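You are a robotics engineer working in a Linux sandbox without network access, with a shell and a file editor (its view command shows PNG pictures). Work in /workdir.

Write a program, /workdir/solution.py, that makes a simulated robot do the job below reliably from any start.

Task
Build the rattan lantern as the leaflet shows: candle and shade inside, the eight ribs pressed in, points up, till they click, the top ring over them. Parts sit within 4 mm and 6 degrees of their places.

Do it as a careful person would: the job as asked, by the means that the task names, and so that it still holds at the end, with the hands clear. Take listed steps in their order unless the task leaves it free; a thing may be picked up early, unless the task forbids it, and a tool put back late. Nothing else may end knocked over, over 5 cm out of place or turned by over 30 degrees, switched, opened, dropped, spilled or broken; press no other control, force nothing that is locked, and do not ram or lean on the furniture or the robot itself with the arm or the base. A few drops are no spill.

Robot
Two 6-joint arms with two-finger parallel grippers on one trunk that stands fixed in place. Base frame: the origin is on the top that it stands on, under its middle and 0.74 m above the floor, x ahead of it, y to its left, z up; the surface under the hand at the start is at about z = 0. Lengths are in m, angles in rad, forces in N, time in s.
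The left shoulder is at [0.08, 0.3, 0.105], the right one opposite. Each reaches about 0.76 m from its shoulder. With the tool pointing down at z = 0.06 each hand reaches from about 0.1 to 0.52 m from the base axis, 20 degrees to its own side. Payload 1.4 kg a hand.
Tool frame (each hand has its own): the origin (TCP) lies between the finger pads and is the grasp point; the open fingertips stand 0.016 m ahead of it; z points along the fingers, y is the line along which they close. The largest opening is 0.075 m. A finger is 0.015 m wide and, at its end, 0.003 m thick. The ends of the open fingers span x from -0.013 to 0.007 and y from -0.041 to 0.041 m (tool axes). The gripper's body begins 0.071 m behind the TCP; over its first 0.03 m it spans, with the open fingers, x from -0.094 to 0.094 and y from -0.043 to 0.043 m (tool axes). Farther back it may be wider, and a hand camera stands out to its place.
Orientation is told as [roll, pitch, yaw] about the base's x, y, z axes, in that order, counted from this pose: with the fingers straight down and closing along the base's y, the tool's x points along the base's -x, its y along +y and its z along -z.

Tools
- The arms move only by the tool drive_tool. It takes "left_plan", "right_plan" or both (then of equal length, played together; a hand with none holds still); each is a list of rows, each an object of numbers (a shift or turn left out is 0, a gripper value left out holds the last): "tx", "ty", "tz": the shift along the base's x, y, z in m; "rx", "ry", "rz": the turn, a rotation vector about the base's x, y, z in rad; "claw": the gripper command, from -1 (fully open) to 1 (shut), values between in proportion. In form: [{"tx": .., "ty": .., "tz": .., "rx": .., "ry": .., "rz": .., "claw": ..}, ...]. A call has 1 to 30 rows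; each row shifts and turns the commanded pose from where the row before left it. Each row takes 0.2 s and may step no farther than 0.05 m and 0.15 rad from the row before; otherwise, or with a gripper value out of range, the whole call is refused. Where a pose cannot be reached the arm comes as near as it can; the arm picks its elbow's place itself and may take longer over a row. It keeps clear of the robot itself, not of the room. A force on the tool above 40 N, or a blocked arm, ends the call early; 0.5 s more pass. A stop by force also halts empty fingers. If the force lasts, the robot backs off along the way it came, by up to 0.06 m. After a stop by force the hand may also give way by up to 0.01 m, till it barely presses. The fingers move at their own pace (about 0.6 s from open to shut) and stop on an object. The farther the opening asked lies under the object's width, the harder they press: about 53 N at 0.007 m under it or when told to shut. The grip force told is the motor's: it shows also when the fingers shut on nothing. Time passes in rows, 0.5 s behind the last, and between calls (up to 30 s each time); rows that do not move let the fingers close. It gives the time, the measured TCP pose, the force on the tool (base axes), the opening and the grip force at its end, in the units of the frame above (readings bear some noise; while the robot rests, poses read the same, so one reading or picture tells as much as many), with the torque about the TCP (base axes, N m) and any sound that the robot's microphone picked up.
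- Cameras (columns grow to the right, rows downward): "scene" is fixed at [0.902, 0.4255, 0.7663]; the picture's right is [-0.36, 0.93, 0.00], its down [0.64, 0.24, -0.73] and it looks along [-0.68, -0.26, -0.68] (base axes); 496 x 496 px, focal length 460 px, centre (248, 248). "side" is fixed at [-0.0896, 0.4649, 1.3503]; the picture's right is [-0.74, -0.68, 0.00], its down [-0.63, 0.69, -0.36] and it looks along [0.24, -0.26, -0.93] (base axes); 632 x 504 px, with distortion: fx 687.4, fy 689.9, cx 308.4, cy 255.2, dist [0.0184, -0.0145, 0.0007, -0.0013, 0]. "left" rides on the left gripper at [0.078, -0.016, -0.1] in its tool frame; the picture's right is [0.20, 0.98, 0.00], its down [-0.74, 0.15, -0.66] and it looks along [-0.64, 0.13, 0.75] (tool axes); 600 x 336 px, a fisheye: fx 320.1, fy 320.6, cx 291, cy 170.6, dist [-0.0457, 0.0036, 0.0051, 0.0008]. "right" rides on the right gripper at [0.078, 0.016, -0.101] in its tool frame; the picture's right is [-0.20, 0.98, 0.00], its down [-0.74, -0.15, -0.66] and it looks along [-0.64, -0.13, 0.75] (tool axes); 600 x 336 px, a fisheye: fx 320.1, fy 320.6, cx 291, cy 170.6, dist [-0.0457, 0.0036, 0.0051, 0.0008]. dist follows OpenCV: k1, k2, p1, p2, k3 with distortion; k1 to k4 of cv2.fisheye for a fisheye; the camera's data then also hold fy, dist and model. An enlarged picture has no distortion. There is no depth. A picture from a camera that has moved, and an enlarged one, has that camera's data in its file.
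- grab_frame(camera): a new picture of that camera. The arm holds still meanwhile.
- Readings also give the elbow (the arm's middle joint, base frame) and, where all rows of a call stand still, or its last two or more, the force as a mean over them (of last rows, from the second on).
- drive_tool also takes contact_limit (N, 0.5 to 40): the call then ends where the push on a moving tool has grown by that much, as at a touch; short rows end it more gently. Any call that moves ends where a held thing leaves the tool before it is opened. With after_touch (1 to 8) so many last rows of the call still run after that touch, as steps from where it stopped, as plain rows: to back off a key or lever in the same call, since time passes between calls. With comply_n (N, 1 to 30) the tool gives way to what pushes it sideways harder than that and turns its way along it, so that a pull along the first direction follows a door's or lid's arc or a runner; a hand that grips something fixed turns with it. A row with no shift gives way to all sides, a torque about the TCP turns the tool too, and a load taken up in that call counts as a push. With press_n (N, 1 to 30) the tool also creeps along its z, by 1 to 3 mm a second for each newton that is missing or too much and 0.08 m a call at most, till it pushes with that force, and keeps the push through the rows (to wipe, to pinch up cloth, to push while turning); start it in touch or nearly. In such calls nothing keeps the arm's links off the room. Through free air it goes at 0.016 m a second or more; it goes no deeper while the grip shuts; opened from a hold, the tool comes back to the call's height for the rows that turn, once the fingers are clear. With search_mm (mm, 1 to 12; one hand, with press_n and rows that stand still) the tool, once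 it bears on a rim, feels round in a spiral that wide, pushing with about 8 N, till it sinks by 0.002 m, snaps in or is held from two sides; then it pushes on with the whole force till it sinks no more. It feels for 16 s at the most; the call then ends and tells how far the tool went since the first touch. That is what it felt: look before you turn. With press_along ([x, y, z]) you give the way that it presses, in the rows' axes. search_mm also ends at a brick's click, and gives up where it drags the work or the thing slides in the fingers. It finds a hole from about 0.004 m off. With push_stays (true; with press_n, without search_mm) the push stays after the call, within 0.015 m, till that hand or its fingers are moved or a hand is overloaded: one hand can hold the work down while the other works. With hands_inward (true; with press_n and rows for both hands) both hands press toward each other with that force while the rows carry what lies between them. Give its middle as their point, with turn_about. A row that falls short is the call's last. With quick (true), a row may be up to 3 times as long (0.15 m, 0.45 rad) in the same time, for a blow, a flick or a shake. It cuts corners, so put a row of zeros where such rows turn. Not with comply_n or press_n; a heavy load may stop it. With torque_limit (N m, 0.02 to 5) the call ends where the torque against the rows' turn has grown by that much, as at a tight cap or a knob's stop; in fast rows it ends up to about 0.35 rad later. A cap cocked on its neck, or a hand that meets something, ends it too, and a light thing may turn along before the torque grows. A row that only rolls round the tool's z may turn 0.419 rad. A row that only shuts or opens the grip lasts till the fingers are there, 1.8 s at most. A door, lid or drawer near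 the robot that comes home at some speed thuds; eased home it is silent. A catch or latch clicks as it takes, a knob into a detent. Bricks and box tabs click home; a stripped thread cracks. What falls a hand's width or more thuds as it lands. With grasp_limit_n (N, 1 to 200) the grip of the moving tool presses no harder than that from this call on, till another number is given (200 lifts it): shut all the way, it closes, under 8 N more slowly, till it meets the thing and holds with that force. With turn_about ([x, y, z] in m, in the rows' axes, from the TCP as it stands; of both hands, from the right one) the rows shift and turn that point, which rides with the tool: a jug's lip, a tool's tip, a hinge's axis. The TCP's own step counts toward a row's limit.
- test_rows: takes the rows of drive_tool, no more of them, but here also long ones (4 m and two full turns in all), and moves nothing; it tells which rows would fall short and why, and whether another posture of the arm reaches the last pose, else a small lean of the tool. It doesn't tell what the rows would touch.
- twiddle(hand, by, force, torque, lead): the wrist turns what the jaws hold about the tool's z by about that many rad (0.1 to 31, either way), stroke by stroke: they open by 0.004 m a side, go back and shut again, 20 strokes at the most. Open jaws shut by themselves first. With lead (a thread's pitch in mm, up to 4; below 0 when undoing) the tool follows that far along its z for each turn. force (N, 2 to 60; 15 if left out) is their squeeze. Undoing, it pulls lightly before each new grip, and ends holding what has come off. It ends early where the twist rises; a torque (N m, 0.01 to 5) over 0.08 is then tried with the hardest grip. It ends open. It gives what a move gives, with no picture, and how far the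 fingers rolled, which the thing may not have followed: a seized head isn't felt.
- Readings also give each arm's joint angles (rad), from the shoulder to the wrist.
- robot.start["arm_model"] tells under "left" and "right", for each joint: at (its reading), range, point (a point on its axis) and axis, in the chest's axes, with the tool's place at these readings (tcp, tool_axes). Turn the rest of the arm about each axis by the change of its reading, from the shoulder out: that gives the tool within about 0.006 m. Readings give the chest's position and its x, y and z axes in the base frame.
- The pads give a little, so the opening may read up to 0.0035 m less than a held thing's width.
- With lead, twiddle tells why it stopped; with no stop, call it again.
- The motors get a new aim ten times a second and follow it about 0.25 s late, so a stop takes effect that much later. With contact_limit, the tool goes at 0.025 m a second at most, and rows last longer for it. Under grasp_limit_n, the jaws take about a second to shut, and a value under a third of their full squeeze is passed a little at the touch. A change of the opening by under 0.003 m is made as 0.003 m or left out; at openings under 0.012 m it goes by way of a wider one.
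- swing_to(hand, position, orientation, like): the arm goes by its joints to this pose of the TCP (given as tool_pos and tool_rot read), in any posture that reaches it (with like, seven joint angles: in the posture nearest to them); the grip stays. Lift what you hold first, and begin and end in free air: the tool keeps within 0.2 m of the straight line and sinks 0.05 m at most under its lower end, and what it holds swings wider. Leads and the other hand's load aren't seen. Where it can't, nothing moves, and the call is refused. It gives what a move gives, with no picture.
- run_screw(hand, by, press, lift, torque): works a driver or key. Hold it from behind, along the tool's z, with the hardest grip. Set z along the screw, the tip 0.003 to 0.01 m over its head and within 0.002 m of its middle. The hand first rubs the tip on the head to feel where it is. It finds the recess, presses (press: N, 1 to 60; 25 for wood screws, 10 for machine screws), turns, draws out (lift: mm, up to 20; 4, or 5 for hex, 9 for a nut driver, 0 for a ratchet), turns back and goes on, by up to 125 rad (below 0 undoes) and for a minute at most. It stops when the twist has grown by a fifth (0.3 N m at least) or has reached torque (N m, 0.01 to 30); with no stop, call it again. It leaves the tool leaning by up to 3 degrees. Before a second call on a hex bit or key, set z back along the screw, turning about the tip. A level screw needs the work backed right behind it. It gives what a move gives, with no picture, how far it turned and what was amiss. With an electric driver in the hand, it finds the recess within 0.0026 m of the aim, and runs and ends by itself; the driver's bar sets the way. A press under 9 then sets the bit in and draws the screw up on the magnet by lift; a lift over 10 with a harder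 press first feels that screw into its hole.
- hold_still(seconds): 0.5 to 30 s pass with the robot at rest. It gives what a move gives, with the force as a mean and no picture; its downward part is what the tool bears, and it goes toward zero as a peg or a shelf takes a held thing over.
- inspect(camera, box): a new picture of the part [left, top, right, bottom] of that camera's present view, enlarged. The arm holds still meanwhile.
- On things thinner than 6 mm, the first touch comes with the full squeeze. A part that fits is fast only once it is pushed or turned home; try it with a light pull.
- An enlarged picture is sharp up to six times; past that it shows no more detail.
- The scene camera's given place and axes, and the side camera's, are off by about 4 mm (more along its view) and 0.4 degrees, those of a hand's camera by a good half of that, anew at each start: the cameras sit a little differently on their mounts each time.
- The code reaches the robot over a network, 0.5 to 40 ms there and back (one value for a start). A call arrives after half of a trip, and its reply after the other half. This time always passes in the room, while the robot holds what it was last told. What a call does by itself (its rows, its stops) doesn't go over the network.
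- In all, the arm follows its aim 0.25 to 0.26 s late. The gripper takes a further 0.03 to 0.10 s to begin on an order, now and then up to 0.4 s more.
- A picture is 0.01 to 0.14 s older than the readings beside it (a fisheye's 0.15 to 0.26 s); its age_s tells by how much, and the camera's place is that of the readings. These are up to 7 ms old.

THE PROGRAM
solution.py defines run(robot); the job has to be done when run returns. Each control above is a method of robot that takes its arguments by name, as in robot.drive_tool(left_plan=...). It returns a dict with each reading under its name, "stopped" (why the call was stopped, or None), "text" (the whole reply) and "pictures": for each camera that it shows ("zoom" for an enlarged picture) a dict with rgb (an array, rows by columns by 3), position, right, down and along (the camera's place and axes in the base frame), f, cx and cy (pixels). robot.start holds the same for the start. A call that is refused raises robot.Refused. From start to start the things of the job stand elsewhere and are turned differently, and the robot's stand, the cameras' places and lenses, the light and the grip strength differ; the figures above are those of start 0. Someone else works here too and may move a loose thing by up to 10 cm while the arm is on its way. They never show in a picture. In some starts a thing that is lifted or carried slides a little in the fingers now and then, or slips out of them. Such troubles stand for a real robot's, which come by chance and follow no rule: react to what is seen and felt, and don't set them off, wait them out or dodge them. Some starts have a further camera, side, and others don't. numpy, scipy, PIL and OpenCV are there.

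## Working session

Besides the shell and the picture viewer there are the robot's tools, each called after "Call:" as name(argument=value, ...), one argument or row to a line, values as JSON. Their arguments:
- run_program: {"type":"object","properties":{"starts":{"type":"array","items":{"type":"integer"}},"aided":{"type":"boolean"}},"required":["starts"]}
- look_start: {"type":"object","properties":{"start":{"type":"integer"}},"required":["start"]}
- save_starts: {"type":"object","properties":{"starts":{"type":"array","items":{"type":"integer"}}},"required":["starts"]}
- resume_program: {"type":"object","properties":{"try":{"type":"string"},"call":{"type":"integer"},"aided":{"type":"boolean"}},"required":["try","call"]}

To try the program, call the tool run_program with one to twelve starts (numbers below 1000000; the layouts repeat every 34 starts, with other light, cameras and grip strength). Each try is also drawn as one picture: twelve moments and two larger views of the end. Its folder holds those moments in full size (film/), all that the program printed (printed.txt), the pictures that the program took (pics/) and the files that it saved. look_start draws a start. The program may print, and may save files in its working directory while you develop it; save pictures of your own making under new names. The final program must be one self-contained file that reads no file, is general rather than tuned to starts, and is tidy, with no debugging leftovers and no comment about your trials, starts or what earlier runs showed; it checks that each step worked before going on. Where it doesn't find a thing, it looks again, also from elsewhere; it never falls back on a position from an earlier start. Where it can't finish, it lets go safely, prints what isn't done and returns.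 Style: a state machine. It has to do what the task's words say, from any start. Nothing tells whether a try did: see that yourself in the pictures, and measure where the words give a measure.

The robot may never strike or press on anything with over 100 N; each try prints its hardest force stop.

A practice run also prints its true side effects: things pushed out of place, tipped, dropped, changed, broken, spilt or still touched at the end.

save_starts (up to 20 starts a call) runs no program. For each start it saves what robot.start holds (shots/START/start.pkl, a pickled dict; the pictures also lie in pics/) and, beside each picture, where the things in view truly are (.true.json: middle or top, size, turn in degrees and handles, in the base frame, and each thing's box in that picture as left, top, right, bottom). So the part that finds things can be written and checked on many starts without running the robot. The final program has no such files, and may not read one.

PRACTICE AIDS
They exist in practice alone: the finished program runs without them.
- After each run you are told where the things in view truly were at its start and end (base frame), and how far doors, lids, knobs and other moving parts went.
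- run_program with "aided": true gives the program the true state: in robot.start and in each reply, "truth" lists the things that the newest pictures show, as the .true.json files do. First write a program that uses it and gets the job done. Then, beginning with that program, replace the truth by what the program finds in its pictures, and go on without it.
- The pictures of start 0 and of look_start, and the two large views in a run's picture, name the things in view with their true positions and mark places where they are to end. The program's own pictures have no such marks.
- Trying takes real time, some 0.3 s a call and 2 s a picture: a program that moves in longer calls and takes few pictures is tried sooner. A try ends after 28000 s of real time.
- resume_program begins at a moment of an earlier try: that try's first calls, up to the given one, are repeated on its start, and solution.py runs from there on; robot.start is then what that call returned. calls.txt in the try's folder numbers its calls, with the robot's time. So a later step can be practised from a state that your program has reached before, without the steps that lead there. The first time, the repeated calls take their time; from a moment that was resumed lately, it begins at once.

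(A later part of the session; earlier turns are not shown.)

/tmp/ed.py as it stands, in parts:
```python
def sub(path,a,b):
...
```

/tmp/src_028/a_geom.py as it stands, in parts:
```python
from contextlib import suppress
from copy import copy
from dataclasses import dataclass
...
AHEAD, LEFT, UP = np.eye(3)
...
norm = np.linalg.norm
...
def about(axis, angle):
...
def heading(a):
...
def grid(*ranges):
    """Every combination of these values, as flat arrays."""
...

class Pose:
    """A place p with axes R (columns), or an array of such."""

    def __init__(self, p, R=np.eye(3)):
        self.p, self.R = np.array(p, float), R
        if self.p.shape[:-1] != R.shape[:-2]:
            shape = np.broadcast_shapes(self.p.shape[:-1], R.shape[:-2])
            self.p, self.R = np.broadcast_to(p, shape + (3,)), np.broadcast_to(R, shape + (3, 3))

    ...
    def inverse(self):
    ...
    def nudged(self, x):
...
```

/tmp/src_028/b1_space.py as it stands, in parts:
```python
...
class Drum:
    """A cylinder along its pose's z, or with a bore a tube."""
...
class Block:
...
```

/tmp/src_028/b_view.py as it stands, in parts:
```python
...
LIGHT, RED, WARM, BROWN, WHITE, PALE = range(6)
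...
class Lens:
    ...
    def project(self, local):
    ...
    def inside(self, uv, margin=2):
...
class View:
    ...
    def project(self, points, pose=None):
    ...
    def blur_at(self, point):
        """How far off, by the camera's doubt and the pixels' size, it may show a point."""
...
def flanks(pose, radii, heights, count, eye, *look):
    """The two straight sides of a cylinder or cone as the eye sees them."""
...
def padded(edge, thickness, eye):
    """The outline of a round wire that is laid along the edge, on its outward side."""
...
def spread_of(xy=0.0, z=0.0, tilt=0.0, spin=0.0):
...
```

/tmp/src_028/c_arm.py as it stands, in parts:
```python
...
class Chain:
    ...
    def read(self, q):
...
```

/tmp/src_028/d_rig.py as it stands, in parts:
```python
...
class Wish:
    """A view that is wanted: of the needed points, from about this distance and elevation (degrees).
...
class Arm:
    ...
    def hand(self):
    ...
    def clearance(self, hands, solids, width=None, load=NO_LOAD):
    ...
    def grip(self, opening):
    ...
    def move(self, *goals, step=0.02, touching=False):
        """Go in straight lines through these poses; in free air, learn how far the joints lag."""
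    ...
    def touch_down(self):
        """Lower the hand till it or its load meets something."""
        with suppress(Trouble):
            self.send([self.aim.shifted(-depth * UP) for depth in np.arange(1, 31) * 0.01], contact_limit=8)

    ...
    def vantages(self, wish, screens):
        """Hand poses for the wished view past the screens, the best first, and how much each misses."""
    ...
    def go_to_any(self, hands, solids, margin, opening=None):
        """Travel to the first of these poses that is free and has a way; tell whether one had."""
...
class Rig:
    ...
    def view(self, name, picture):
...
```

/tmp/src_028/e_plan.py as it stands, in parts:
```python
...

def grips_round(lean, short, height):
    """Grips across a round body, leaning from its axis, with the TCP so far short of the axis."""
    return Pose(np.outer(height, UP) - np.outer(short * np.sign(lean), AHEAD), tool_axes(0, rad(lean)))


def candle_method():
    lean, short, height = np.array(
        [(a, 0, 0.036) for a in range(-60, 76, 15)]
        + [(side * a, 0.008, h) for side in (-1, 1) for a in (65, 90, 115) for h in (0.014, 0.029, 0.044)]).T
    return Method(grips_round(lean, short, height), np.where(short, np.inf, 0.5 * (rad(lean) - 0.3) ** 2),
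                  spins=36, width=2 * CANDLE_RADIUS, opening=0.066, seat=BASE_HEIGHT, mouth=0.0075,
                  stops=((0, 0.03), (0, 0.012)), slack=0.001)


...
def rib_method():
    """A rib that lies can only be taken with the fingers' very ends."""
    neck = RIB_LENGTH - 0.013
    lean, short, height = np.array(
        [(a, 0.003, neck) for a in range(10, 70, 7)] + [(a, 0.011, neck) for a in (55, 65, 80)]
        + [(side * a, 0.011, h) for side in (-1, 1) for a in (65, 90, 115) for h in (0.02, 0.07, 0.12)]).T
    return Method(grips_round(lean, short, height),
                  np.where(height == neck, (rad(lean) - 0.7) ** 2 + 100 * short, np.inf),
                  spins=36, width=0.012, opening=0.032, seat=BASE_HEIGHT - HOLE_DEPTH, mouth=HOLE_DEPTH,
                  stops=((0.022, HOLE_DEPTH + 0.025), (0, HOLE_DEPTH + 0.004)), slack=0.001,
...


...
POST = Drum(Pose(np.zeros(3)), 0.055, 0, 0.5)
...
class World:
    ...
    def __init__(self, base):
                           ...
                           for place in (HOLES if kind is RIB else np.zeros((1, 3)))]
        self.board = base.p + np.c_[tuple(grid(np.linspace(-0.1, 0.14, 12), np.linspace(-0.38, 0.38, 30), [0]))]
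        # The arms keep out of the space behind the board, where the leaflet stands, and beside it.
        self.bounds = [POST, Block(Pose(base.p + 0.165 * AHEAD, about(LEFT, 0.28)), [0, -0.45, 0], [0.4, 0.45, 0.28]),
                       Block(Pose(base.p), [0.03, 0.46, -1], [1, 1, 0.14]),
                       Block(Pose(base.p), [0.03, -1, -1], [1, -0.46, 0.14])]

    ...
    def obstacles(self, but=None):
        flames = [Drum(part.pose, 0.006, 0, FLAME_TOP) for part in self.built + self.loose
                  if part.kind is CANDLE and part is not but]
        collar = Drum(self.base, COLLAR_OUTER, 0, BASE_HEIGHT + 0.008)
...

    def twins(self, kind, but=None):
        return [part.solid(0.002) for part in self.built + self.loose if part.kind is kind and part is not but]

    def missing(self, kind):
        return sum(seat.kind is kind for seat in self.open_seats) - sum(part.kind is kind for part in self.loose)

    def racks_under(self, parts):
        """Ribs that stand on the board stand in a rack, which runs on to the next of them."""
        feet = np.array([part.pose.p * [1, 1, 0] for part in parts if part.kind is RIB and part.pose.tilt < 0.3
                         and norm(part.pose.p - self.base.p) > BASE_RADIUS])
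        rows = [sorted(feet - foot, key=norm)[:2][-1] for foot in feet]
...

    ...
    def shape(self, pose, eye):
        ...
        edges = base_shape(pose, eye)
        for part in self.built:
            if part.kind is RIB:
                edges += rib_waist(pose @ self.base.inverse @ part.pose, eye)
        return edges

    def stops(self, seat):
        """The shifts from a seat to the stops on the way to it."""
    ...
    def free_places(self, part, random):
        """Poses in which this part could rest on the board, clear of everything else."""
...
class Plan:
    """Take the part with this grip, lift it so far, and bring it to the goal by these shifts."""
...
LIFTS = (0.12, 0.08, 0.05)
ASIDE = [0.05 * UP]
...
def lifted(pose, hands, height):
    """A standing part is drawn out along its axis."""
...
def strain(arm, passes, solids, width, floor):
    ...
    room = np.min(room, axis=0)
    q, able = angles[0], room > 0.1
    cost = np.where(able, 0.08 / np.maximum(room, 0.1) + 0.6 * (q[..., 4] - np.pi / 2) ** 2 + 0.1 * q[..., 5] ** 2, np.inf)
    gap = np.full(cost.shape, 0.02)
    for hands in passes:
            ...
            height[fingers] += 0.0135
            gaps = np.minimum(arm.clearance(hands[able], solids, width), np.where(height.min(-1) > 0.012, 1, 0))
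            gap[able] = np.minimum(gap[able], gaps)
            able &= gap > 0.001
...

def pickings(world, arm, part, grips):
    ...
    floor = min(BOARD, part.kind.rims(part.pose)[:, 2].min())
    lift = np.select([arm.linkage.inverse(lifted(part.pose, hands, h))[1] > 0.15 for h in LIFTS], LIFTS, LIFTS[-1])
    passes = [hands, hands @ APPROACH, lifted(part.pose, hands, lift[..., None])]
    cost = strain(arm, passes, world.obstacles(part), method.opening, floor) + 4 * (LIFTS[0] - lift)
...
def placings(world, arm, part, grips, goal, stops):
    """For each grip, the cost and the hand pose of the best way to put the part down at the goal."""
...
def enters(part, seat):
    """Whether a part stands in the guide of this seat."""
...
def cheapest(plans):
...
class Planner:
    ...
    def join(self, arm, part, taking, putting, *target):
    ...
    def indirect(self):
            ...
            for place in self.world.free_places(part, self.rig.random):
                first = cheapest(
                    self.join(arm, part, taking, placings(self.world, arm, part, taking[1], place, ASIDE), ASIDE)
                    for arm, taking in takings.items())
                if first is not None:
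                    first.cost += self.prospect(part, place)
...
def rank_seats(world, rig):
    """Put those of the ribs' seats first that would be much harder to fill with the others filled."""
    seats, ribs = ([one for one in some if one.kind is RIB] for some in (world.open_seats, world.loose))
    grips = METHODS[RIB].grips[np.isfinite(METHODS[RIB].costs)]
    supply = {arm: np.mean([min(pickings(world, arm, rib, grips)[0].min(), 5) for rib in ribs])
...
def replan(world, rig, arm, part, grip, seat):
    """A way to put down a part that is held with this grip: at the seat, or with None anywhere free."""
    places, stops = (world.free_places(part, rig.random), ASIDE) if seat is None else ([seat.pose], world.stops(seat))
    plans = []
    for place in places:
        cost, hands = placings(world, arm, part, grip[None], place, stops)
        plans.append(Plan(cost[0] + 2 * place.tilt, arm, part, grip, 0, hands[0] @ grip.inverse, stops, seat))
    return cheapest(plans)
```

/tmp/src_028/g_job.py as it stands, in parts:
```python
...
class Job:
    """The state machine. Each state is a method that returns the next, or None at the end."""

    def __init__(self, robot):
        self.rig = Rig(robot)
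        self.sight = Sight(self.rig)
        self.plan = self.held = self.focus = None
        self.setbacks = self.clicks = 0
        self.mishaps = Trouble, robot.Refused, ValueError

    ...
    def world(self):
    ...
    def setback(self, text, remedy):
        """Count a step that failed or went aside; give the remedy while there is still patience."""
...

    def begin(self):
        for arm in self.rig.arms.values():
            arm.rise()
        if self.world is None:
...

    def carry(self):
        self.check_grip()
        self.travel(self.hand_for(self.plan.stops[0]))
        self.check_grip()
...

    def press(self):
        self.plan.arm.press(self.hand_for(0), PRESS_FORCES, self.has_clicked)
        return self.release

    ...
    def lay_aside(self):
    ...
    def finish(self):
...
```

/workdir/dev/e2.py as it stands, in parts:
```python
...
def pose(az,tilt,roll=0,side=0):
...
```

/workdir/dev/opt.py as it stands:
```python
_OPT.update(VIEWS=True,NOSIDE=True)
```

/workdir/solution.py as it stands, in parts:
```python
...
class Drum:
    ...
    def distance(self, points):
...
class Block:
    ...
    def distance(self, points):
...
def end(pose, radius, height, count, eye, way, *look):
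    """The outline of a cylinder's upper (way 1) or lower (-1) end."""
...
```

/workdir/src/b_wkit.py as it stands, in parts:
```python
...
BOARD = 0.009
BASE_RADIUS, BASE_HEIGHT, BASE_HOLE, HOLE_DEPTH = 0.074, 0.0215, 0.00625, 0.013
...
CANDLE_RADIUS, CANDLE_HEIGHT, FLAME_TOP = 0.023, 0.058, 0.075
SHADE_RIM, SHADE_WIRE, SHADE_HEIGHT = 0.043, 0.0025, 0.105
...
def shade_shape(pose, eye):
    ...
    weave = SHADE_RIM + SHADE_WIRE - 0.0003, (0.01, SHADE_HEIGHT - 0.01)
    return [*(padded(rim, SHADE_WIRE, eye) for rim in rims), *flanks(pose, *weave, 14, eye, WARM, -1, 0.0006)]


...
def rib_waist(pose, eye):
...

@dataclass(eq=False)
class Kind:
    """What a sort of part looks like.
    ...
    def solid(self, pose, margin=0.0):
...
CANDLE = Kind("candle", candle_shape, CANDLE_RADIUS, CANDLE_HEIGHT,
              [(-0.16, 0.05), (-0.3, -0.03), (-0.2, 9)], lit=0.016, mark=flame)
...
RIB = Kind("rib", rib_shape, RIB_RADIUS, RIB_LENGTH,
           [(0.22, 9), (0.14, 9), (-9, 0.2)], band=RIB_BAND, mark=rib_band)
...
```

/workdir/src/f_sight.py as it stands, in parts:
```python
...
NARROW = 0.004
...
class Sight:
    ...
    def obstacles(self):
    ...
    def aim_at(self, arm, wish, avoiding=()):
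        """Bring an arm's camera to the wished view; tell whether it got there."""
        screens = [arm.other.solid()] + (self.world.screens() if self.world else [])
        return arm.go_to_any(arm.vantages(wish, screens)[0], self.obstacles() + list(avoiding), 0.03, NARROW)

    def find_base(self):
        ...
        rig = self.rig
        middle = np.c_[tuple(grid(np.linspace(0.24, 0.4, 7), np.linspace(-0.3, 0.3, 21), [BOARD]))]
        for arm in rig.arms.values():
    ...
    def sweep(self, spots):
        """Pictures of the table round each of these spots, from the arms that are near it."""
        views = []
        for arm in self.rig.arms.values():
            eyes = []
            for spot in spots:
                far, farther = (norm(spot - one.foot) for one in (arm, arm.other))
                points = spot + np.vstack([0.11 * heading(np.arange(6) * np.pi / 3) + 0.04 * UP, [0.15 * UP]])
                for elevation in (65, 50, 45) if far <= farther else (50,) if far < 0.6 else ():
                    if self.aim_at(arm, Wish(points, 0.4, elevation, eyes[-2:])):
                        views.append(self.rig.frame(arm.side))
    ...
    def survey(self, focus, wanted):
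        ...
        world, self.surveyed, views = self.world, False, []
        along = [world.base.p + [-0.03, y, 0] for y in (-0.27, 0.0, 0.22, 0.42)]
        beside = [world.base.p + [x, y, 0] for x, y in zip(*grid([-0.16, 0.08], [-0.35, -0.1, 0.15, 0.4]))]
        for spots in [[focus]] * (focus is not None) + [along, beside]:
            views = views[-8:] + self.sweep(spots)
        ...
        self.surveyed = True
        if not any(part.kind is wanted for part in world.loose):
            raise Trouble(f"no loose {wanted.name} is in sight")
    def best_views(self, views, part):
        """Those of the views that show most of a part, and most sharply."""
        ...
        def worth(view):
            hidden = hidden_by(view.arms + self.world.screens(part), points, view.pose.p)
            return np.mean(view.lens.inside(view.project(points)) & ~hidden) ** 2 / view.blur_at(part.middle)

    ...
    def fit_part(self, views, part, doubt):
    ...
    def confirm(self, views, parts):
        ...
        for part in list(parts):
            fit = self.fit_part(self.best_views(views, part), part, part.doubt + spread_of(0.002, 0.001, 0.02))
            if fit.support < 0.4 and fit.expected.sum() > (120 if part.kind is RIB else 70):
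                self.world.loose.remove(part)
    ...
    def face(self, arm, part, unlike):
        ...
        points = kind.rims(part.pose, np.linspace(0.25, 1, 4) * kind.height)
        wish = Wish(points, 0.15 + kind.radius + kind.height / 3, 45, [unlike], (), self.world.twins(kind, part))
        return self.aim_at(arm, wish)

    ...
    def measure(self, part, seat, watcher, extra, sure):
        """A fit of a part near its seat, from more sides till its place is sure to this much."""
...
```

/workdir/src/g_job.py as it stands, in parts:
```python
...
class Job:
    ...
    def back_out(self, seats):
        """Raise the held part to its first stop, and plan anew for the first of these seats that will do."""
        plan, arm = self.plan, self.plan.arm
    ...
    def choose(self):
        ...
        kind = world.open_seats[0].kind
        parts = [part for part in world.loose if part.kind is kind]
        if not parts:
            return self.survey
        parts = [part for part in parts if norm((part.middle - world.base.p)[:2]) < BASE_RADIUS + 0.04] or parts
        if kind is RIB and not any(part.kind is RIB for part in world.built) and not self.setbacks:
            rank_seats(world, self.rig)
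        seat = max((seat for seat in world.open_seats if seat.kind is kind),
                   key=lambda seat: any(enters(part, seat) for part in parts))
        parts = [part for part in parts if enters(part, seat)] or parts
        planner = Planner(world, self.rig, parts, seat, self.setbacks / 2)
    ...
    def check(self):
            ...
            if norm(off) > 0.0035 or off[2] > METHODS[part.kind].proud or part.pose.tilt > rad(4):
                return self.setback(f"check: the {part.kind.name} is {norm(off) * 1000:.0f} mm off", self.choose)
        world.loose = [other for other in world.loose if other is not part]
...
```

```bash
cd /workdir && python3 - <<'E'
exec(open('/tmp/ed.py').read())
sub('a_geom.py','from contextlib import suppress\n','''"""Builds the rattan lantern: the candle, the shade, the eight ribs and the top ring, in this order.

The motors' readings are too rough for the fits, so the lantern's base serves as the measure. Each
hand camera looks at it from several sides, which gives the arm's errors. Parts are found by their
colours and placed by fitting their outlines. While one arm holds a part over its seat, the other
watches, and the aim is mended till part and seat line up. Job, at the end, is the state machine.
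"""
from contextlib import suppress
''')
sub('b_wkit.py','''    return [*(padded(rim, SHADE_WIRE, eye) for rim in rims), *flanks(pose, *weave, 14, eye, WARM, -1, 0.0006)]''',
'''    return [*(padded(rim, SHADE_WIRE, eye) for rim in rims),
            *flanks(pose, *weave, 14, eye, WARM, -1, 0.0006)]''')
sub('d_rig.py','''            with suppress(Trouble):
                self.move(hand.nudged(steps[np.argmin(abs(lean) + 8 * abs(back) + 8 * short + 30 * shortfall)]))''',
'''            cost = abs(lean) + 8 * abs(back) + 8 * short + 30 * shortfall
            with suppress(Trouble):
                self.move(hand.nudged(steps[cost.argmin()]))''')
sub('e_plan.py','''    lean, short, height = np.array(
        [(a, 0, 0.036) for a in range(-60, 76, 15)]
        + [(side * a, 0.008, h) for side in (-1, 1) for a in (65, 90, 115) for h in (0.014, 0.029, 0.044)]).T
''','''    lean, short, height = np.array(
        [(a, 0, 0.036) for a in range(-60, 76, 15)]
        + [(a, 0.008, h) for a in ACROSS for h in (0.014, 0.029, 0.044)]).T
''')
sub('e_plan.py','''        + [(side * a, 0.011, h) for side in (-1, 1) for a in (65, 90, 115) for h in (0.02, 0.07, 0.12)]).T''',
'''        + [(a, 0.011, h) for a in ACROSS for h in (0.02, 0.07, 0.12)]).T''')
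sub('e_plan.py','''def grips_round(lean''','''ACROSS = (-65, -90, -115, 65, 90, 115)


def grips_round(lean''')
sub('e_plan.py','''        self.board = base.p + np.c_[tuple(grid(np.linspace(-0.1, 0.14, 12), np.linspace(-0.38, 0.38, 30), [0]))]
''','''        self.board = base.p + lattice(np.linspace(-0.1, 0.14, 12), np.linspace(-0.38, 0.38, 30), [0])
''')
sub('f_sight.py','''np.c_[tuple(grid(np.linspace(0.24, 0.4, 7), np.linspace(-0.3, 0.3, 21), [BOARD]))]''','''lattice(np.linspace(0.24, 0.4, 7), np.linspace(-0.3, 0.3, 21), [BOARD])''')
sub('f_sight.py','''        along = [world.base.p + [-0.03, y, 0] for y in (-0.27, 0.0, 0.22, 0.42)]
        beside = [world.base.p + [x, y, 0] for x, y in zip(*grid([-0.16, 0.08], [-0.35, -0.1, 0.15, 0.4]))]
''','''        along = world.base.p + lattice([-0.03], [-0.27, 0.0, 0.22, 0.42], [0])
        beside = world.base.p + lattice([-0.16, 0.08], [-0.35, -0.1, 0.15, 0.4], [0])
''')
sub('a_geom.py','''class Pose:''','''def lattice(xs, ys, zs):
    return np.stack(grid(xs, ys, zs), -1)


class Pose:''')
sub('e_plan.py','''        self.bounds = [POST, Block(Pose(base.p + 0.165 * AHEAD, about(LEFT, 0.28)), [0, -0.45, 0], [0.4, 0.45, 0.28]),
''','''        behind = Pose(base.p + 0.165 * AHEAD, about(LEFT, 0.28))
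        self.bounds = [POST, Block(behind, [0, -0.45, 0], [0.4, 0.45, 0.28]),
''')
sub('e_plan.py','''        return [part.solid(0.002) for part in self.built + self.loose if part.kind is kind and part is not but]

    def missing(self, kind):
        return sum(seat.kind is kind for seat in self.open_seats) - sum(part.kind is kind for part in self.loose)
''','''        return [part.solid(0.002) for part in those(kind, self.built + self.loose) if part is not but]

    def missing(self, kind):
        return len(those(kind, self.open_seats)) - len(those(kind, self.loose))
''')
sub('e_plan.py','''@dataclass
class Method:''','''def those(kind, parts):
    return [part for part in parts if part.kind is kind]


@dataclass
class Method:''')
sub('e_plan.py','''        flames = [Drum(part.pose, 0.006, 0, FLAME_TOP) for part in self.built + self.loose
                  if part.kind is CANDLE and part is not but]''','''        flames = [Drum(part.pose, 0.006, 0, FLAME_TOP)
                  for part in those(CANDLE, self.built + self.loose) if part is not but]''')
sub('e_plan.py','''        feet = np.array([part.pose.p * [1, 1, 0] for part in parts if part.kind is RIB and part.pose.tilt < 0.3
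                         and norm(part.pose.p - self.base.p) > BASE_RADIUS])''','''        feet = np.array([rib.pose.p * [1, 1, 0] for rib in those(RIB, parts)
                         if rib.pose.tilt < 0.3 and norm(rib.pose.p - self.base.p) > BASE_RADIUS])''')
sub('e_plan.py','''        for part in self.built:
            if part.kind is RIB:
                edges += rib_waist(pose @ self.base.inverse @ part.pose, eye)''','''        for rib in those(RIB, self.built):
            edges += rib_waist(pose @ self.base.inverse @ rib.pose, eye)''')
sub('e_plan.py','''    cost = np.where(able, 0.08 / np.maximum(room, 0.1) + 0.6 * (q[..., 4] - np.pi / 2) ** 2 + 0.1 * q[..., 5] ** 2, np.inf)
''','''    cost = 0.08 / np.maximum(room, 0.1) + 0.6 * (q[..., 4] - np.pi / 2) ** 2 + 0.1 * q[..., 5] ** 2
''')
sub('e_plan.py','''            gaps = np.minimum(arm.clearance(hands[able], solids, width), np.where(height.min(-1) > 0.012, 1, 0))
''','''            gaps = arm.clearance(hands[able], solids, width) * (height.min(-1) > 0.012)
''')
sub('e_plan.py','''    lift = np.select([arm.linkage.inverse(lifted(part.pose, hands, h))[1] > 0.15 for h in LIFTS], LIFTS, LIFTS[-1])
''','''    reached = [arm.linkage.inverse(lifted(part.pose, hands, height))[1] > 0.15 for height in LIFTS]
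    lift = np.select(reached, LIFTS, LIFTS[-1])
''')
sub('e_plan.py','''                first = cheapest(
                    self.join(arm, part, taking, placings(self.world, arm, part, taking[1], place, ASIDE), ASIDE)
                    for arm, taking in takings.items())
''','''                puttings = {arm: placings(self.world, arm, part, grips, place, ASIDE)
                            for arm, (_, grips, _) in takings.items()}
                first = cheapest(self.join(arm, part, takings[arm], puttings[arm], ASIDE) for arm in takings)
''')
sub('e_plan.py','''    seats, ribs = ([one for one in some if one.kind is RIB] for some in (world.open_seats, world.loose))
''','''    seats, ribs = those(RIB, world.open_seats), those(RIB, world.loose)
''')
sub('e_plan.py','''    places, stops = (world.free_places(part, rig.random), ASIDE) if seat is None else ([seat.pose], world.stops(seat))
    plans = []
    for place in places:
        cost, hands = placings(world, arm, part, grip[None], place, stops)
        plans.append(Plan(cost[0] + 2 * place.tilt, arm, part, grip, 0, hands[0] @ grip.inverse, stops, seat))
''','''    stops, plans = world.stops(seat) if seat else ASIDE, []
    for place in [seat.pose] if seat else world.free_places(part, rig.random):
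        cost, hands = placings(world, arm, part, grip[None], place, stops)
        goal = hands[0] @ grip.inverse
        plans.append(Plan(cost[0] + 2 * place.tilt, arm, part, grip, 0, goal, stops, seat))
''')
sub('f_sight.py','''        return arm.go_to_any(arm.vantages(wish, screens)[0], self.obstacles() + list(avoiding), 0.03, NARROW)''',
'''        hands = arm.vantages(wish, screens)[0]
        return arm.go_to_any(hands, self.obstacles() + list(avoiding), 0.03, NARROW)''')
sub('f_sight.py','''        views = []
        for arm in self.rig.arms.values():
            eyes = []
            for spot in spots:
                far, farther = (norm(spot - one.foot) for one in (arm, arm.other))
                points = spot + np.vstack([0.11 * heading(np.arange(6) * np.pi / 3) + 0.04 * UP, [0.15 * UP]])
                for elevation in (65, 50, 45) if far <= farther else (50,) if far < 0.6 else ():
                    if self.aim_at(arm, Wish(points, 0.4, elevation, eyes[-2:])):''','''        views, tent = [], np.vstack([0.11 * heading(np.arange(6) * np.pi / 3) + 0.04 * UP, [0.15 * UP]])
        for arm in self.rig.arms.values():
            eyes = []
            for spot in spots:
                far, farther = (norm(spot - one.foot) for one in (arm, arm.other))
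                for elevation in (65, 50, 45) if far <= farther else (50,) if far < 0.6 else ():
                    if self.aim_at(arm, Wish(spot + tent, 0.4, elevation, eyes[-2:])):''')
sub('f_sight.py','''        if not any(part.kind is wanted for part in world.loose):''','''        if not those(wanted, world.loose):''')
sub('f_sight.py','''            return np.mean(view.lens.inside(view.project(points)) & ~hidden) ** 2 / view.blur_at(part.middle)''',
'''            shown = view.lens.inside(view.project(points)) & ~hidden
            return shown.mean() ** 2 / view.blur_at(part.middle)''')
sub('f_sight.py','''            fit = self.fit_part(self.best_views(views, part), part, part.doubt + spread_of(0.002, 0.001, 0.02))
''','''            doubt = part.doubt + spread_of(0.002, 0.001, 0.02)
            fit = self.fit_part(self.best_views(views, part), part, doubt)
''')
sub('f_sight.py','''        wish = Wish(points, 0.15 + kind.radius + kind.height / 3, 45, [unlike], (), self.world.twins(kind, part))
        return self.aim_at(arm, wish)''','''        distance = 0.15 + kind.radius + kind.height / 3
        return self.aim_at(arm, Wish(points, distance, 45, [unlike], twins=self.world.twins(kind, part)))''')
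sub('g_job.py','''"""Raise the held part to its first stop, and plan anew for the first of these seats that will do."""''','''"""Raise the held part to its first stop; plan anew for the first of these seats that will do."""''')
sub('g_job.py','''        parts = [part for part in world.loose if part.kind is kind]
        if not parts:
            return self.survey
        parts = [part for part in parts if norm((part.middle - world.base.p)[:2]) < BASE_RADIUS + 0.04] or parts
        if kind is RIB and not any(part.kind is RIB for part in world.built) and not self.setbacks:
            rank_seats(world, self.rig)
        seat = max((seat for seat in world.open_seats if seat.kind is kind),
                   key=lambda seat: any(enters(part, seat) for part in parts))
''','''        parts = those(kind, world.loose)
        if not parts:
            return self.survey
        in_the_way = [part for part in parts if norm((part.middle - world.base.p)[:2]) < BASE_RADIUS + 0.04]
        parts = in_the_way or parts
        if kind is RIB and not those(RIB, world.built) and not self.setbacks:
            rank_seats(world, self.rig)
        seat = max(those(kind, world.open_seats), key=lambda seat: any(enters(part, seat) for part in parts))
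''')
sub('g_job.py','''                return self.setback(f"check: the {part.kind.name} is {norm(off) * 1000:.0f} mm off", self.choose)''',
'''                text = f"check: the {part.kind.name} is {norm(off) * 1000:.0f} mm off"
                return self.setback(text, self.choose)''')
E
awk 'length>106{print FILENAME":"FNR": "length": "$0}' src/*.py
```

```text
src/b_wkit.py:128: 107:         return fit.boldness(self.mark) - fit.boldness(lambda pose, eye: self.mark(self.flipped(pose), eye))
src/b_xfind.py:93: 107:                 - 2 * np.maximum(low - BOARD - 0.004, 0) - 0.02 * np.abs(centred.tilt - tilt[0]) / tilt[1])
src/d_rig.py:113: 107:             reply = self.rig.call("drive_tool", **{self.side + "_plan": rows[first:first + 30]}, **options)
src/d_rig.py:151: 108:             self.send([self.aim.shifted(-depth * UP) for depth in np.arange(1, 31) * 0.01], contact_limit=8)
src/d_rig.py:158: 107:             lean, back, short = grid(rad(np.arange(-21, 60, 7)), np.arange(-2, 5) * 0.03, np.arange(4) / 4)
src/d_rig.py:271: 107:         return Pose(self.foot + reach[:, None] * heading(azimuth) + 0.28 * UP, tool_axes(azimuth, rad(38)))
src/e_plan.py:275: 108:     return min((plan for plan in plans if np.isfinite(plan.cost)), key=lambda plan: plan.cost, default=None)
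src/e_plan.py:318: 109:                 first = cheapest(self.join(arm, part, takings[arm], puttings[arm], ASIDE) for arm in takings)
src/f_sight.py:189: 107:             apart = all(np.median(other.solid().distance(body)) > 0 for other in world.loose + world.built)
src/g_job.py:136: 107:         self.plan.arm.move(self.hand_for(0.01 * UP), self.hand_for(-0.001 * UP), step=0.008, touching=True)
src/g_job.py:175: 108:         in_the_way = [part for part in parts if norm((part.middle - world.base.p)[:2]) < BASE_RADIUS + 0.04]
src/g_job.py:179: 109:         seat = max(those(kind, world.open_seats), key=lambda seat: any(enters(part, seat) for part in parts))
src/g_job.py:277: 108:         """A part is built in once it has clicked (a rib), or is seen to sit in its place, the hand gone."""
src/g_job.py:296: 107:         return self.setback(f"The {self.plan.part.kind.name} is laid down, to be taken anew.", self.choose)
src/g_job.py:320: 108:         print(f"All parts are in their places; {self.rig.clicks} of {len(HOLES)} ribs were heard to click.")
```

```bash
cd /workdir && python3 - <<'E'
exec(open('/tmp/ed.py').read())
sub('g_job.py','''    """The state machine. Each state is a method that returns the next, or None at the end."""
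''','''    """The state machine. Each state is a method that returns the next, or None at the end.

    begin, calibrate, survey, and then for each part: choose, approach, grasp, carry, align, insert,
    press (a rib), release, check; at last finish. A part that can't be seated as it lies goes from
    carry to lay_aside. A state that fails leads to recover, or to give_up if too many have failed
    since the last part went in.
    """
''')
sub('g_job.py','''    def begin(self):
''','''    def begin(self):
        """Lift the hands out of whatever stands round them, and find the base."""
''')
sub('g_job.py','''    def carry(self):
''','''    def carry(self):
        """Bring the part to its first stop, and the other arm's camera to where it can watch."""
''')
sub('g_job.py','''    def press(self):
''','''    def press(self):
        """Push the rib home, no harder than it needs to click."""
''')
sub('g_job.py','''        in_the_way = [part for part in parts if norm((part.middle - world.base.p)[:2]) < BASE_RADIUS + 0.04]
        parts = in_the_way or parts
''','''        in_the_way = Drum(world.base, BASE_RADIUS + 0.04, -1, 1)
        parts = [part for part in parts if in_the_way.distance(part.middle) < 0] or parts
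''')
sub('g_job.py','''        seat = max(those(kind, world.open_seats), key=lambda seat: any(enters(part, seat) for part in parts))
''','''        seats = those(kind, world.open_seats)
        seat = max(seats, key=lambda seat: any(enters(part, seat) for part in parts))
''')
sub('e_plan.py','''                first = cheapest(self.join(arm, part, takings[arm], puttings[arm], ASIDE) for arm in takings)
''','''                first = cheapest(self.join(arm, part, takings[arm], puttings[arm], ASIDE)
                                 for arm in takings)
''')
E
echo '_OPT.update(VIEWS=True)' > dev/opt.py; ./build.sh dev/hook.py; python3 -c "import ast;ast.parse(open('solution.py').read())"; cat dev/brief.py; df -h /workdir | tail -1
```

```text
import sys,re
for d in sys.argv[1:]:
    print('==',d); cur=''
    for l in open(d+'/log.txt'):
        m=re.match(r'\[ *(\d+) c(\d+)\] +(.*)',l)
        if not m: continue
        t,c,x=m.groups()
        if x.startswith('plan'):
            print(cur); g=re.match(r'plan (c\S+) (\w)\w+ part (\[.*?\]) lean (\d+) lift (\S+) goal \[(.*?), (.*?),.*seat (\w)',x).groups()
            import math; cur=f'c{c} {g[0]} {g[1]} ln{g[3]} h{math.degrees(math.atan2(float(g[6]),float(g[5]))):.0f}{"" if g[7]=="T" else " ASIDE"}'
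        elif x.startswith('STATE approach'): cur+=' '+x.split()[2]
        elif x.startswith('miss'): cur+=' m'+','.join(x.split('[')[1].split(']')[0].split(', ')[:2])
        elif x.startswith('refind'): cur+=' r%.0f'%float(x.split()[2])
        elif x.startswith('STATE insert'): cur+=' INS'
        elif x.startswith('STATE survey'): cur+=' SURVEY'
        elif x.startswith('!!'): cur+=' <'+x[3:].split('[')[0].replace(' None','').split(' ',1)[1][:40].strip()+' '+x.split(']')[0].split(',')[-1].strip()+'>'
        elif x.startswith('PRINT'): cur+=f' **c{c} '+x[6:70]+'**'
    print(cur)
/dev/vda        252G  9.0G   73G  12% /
```

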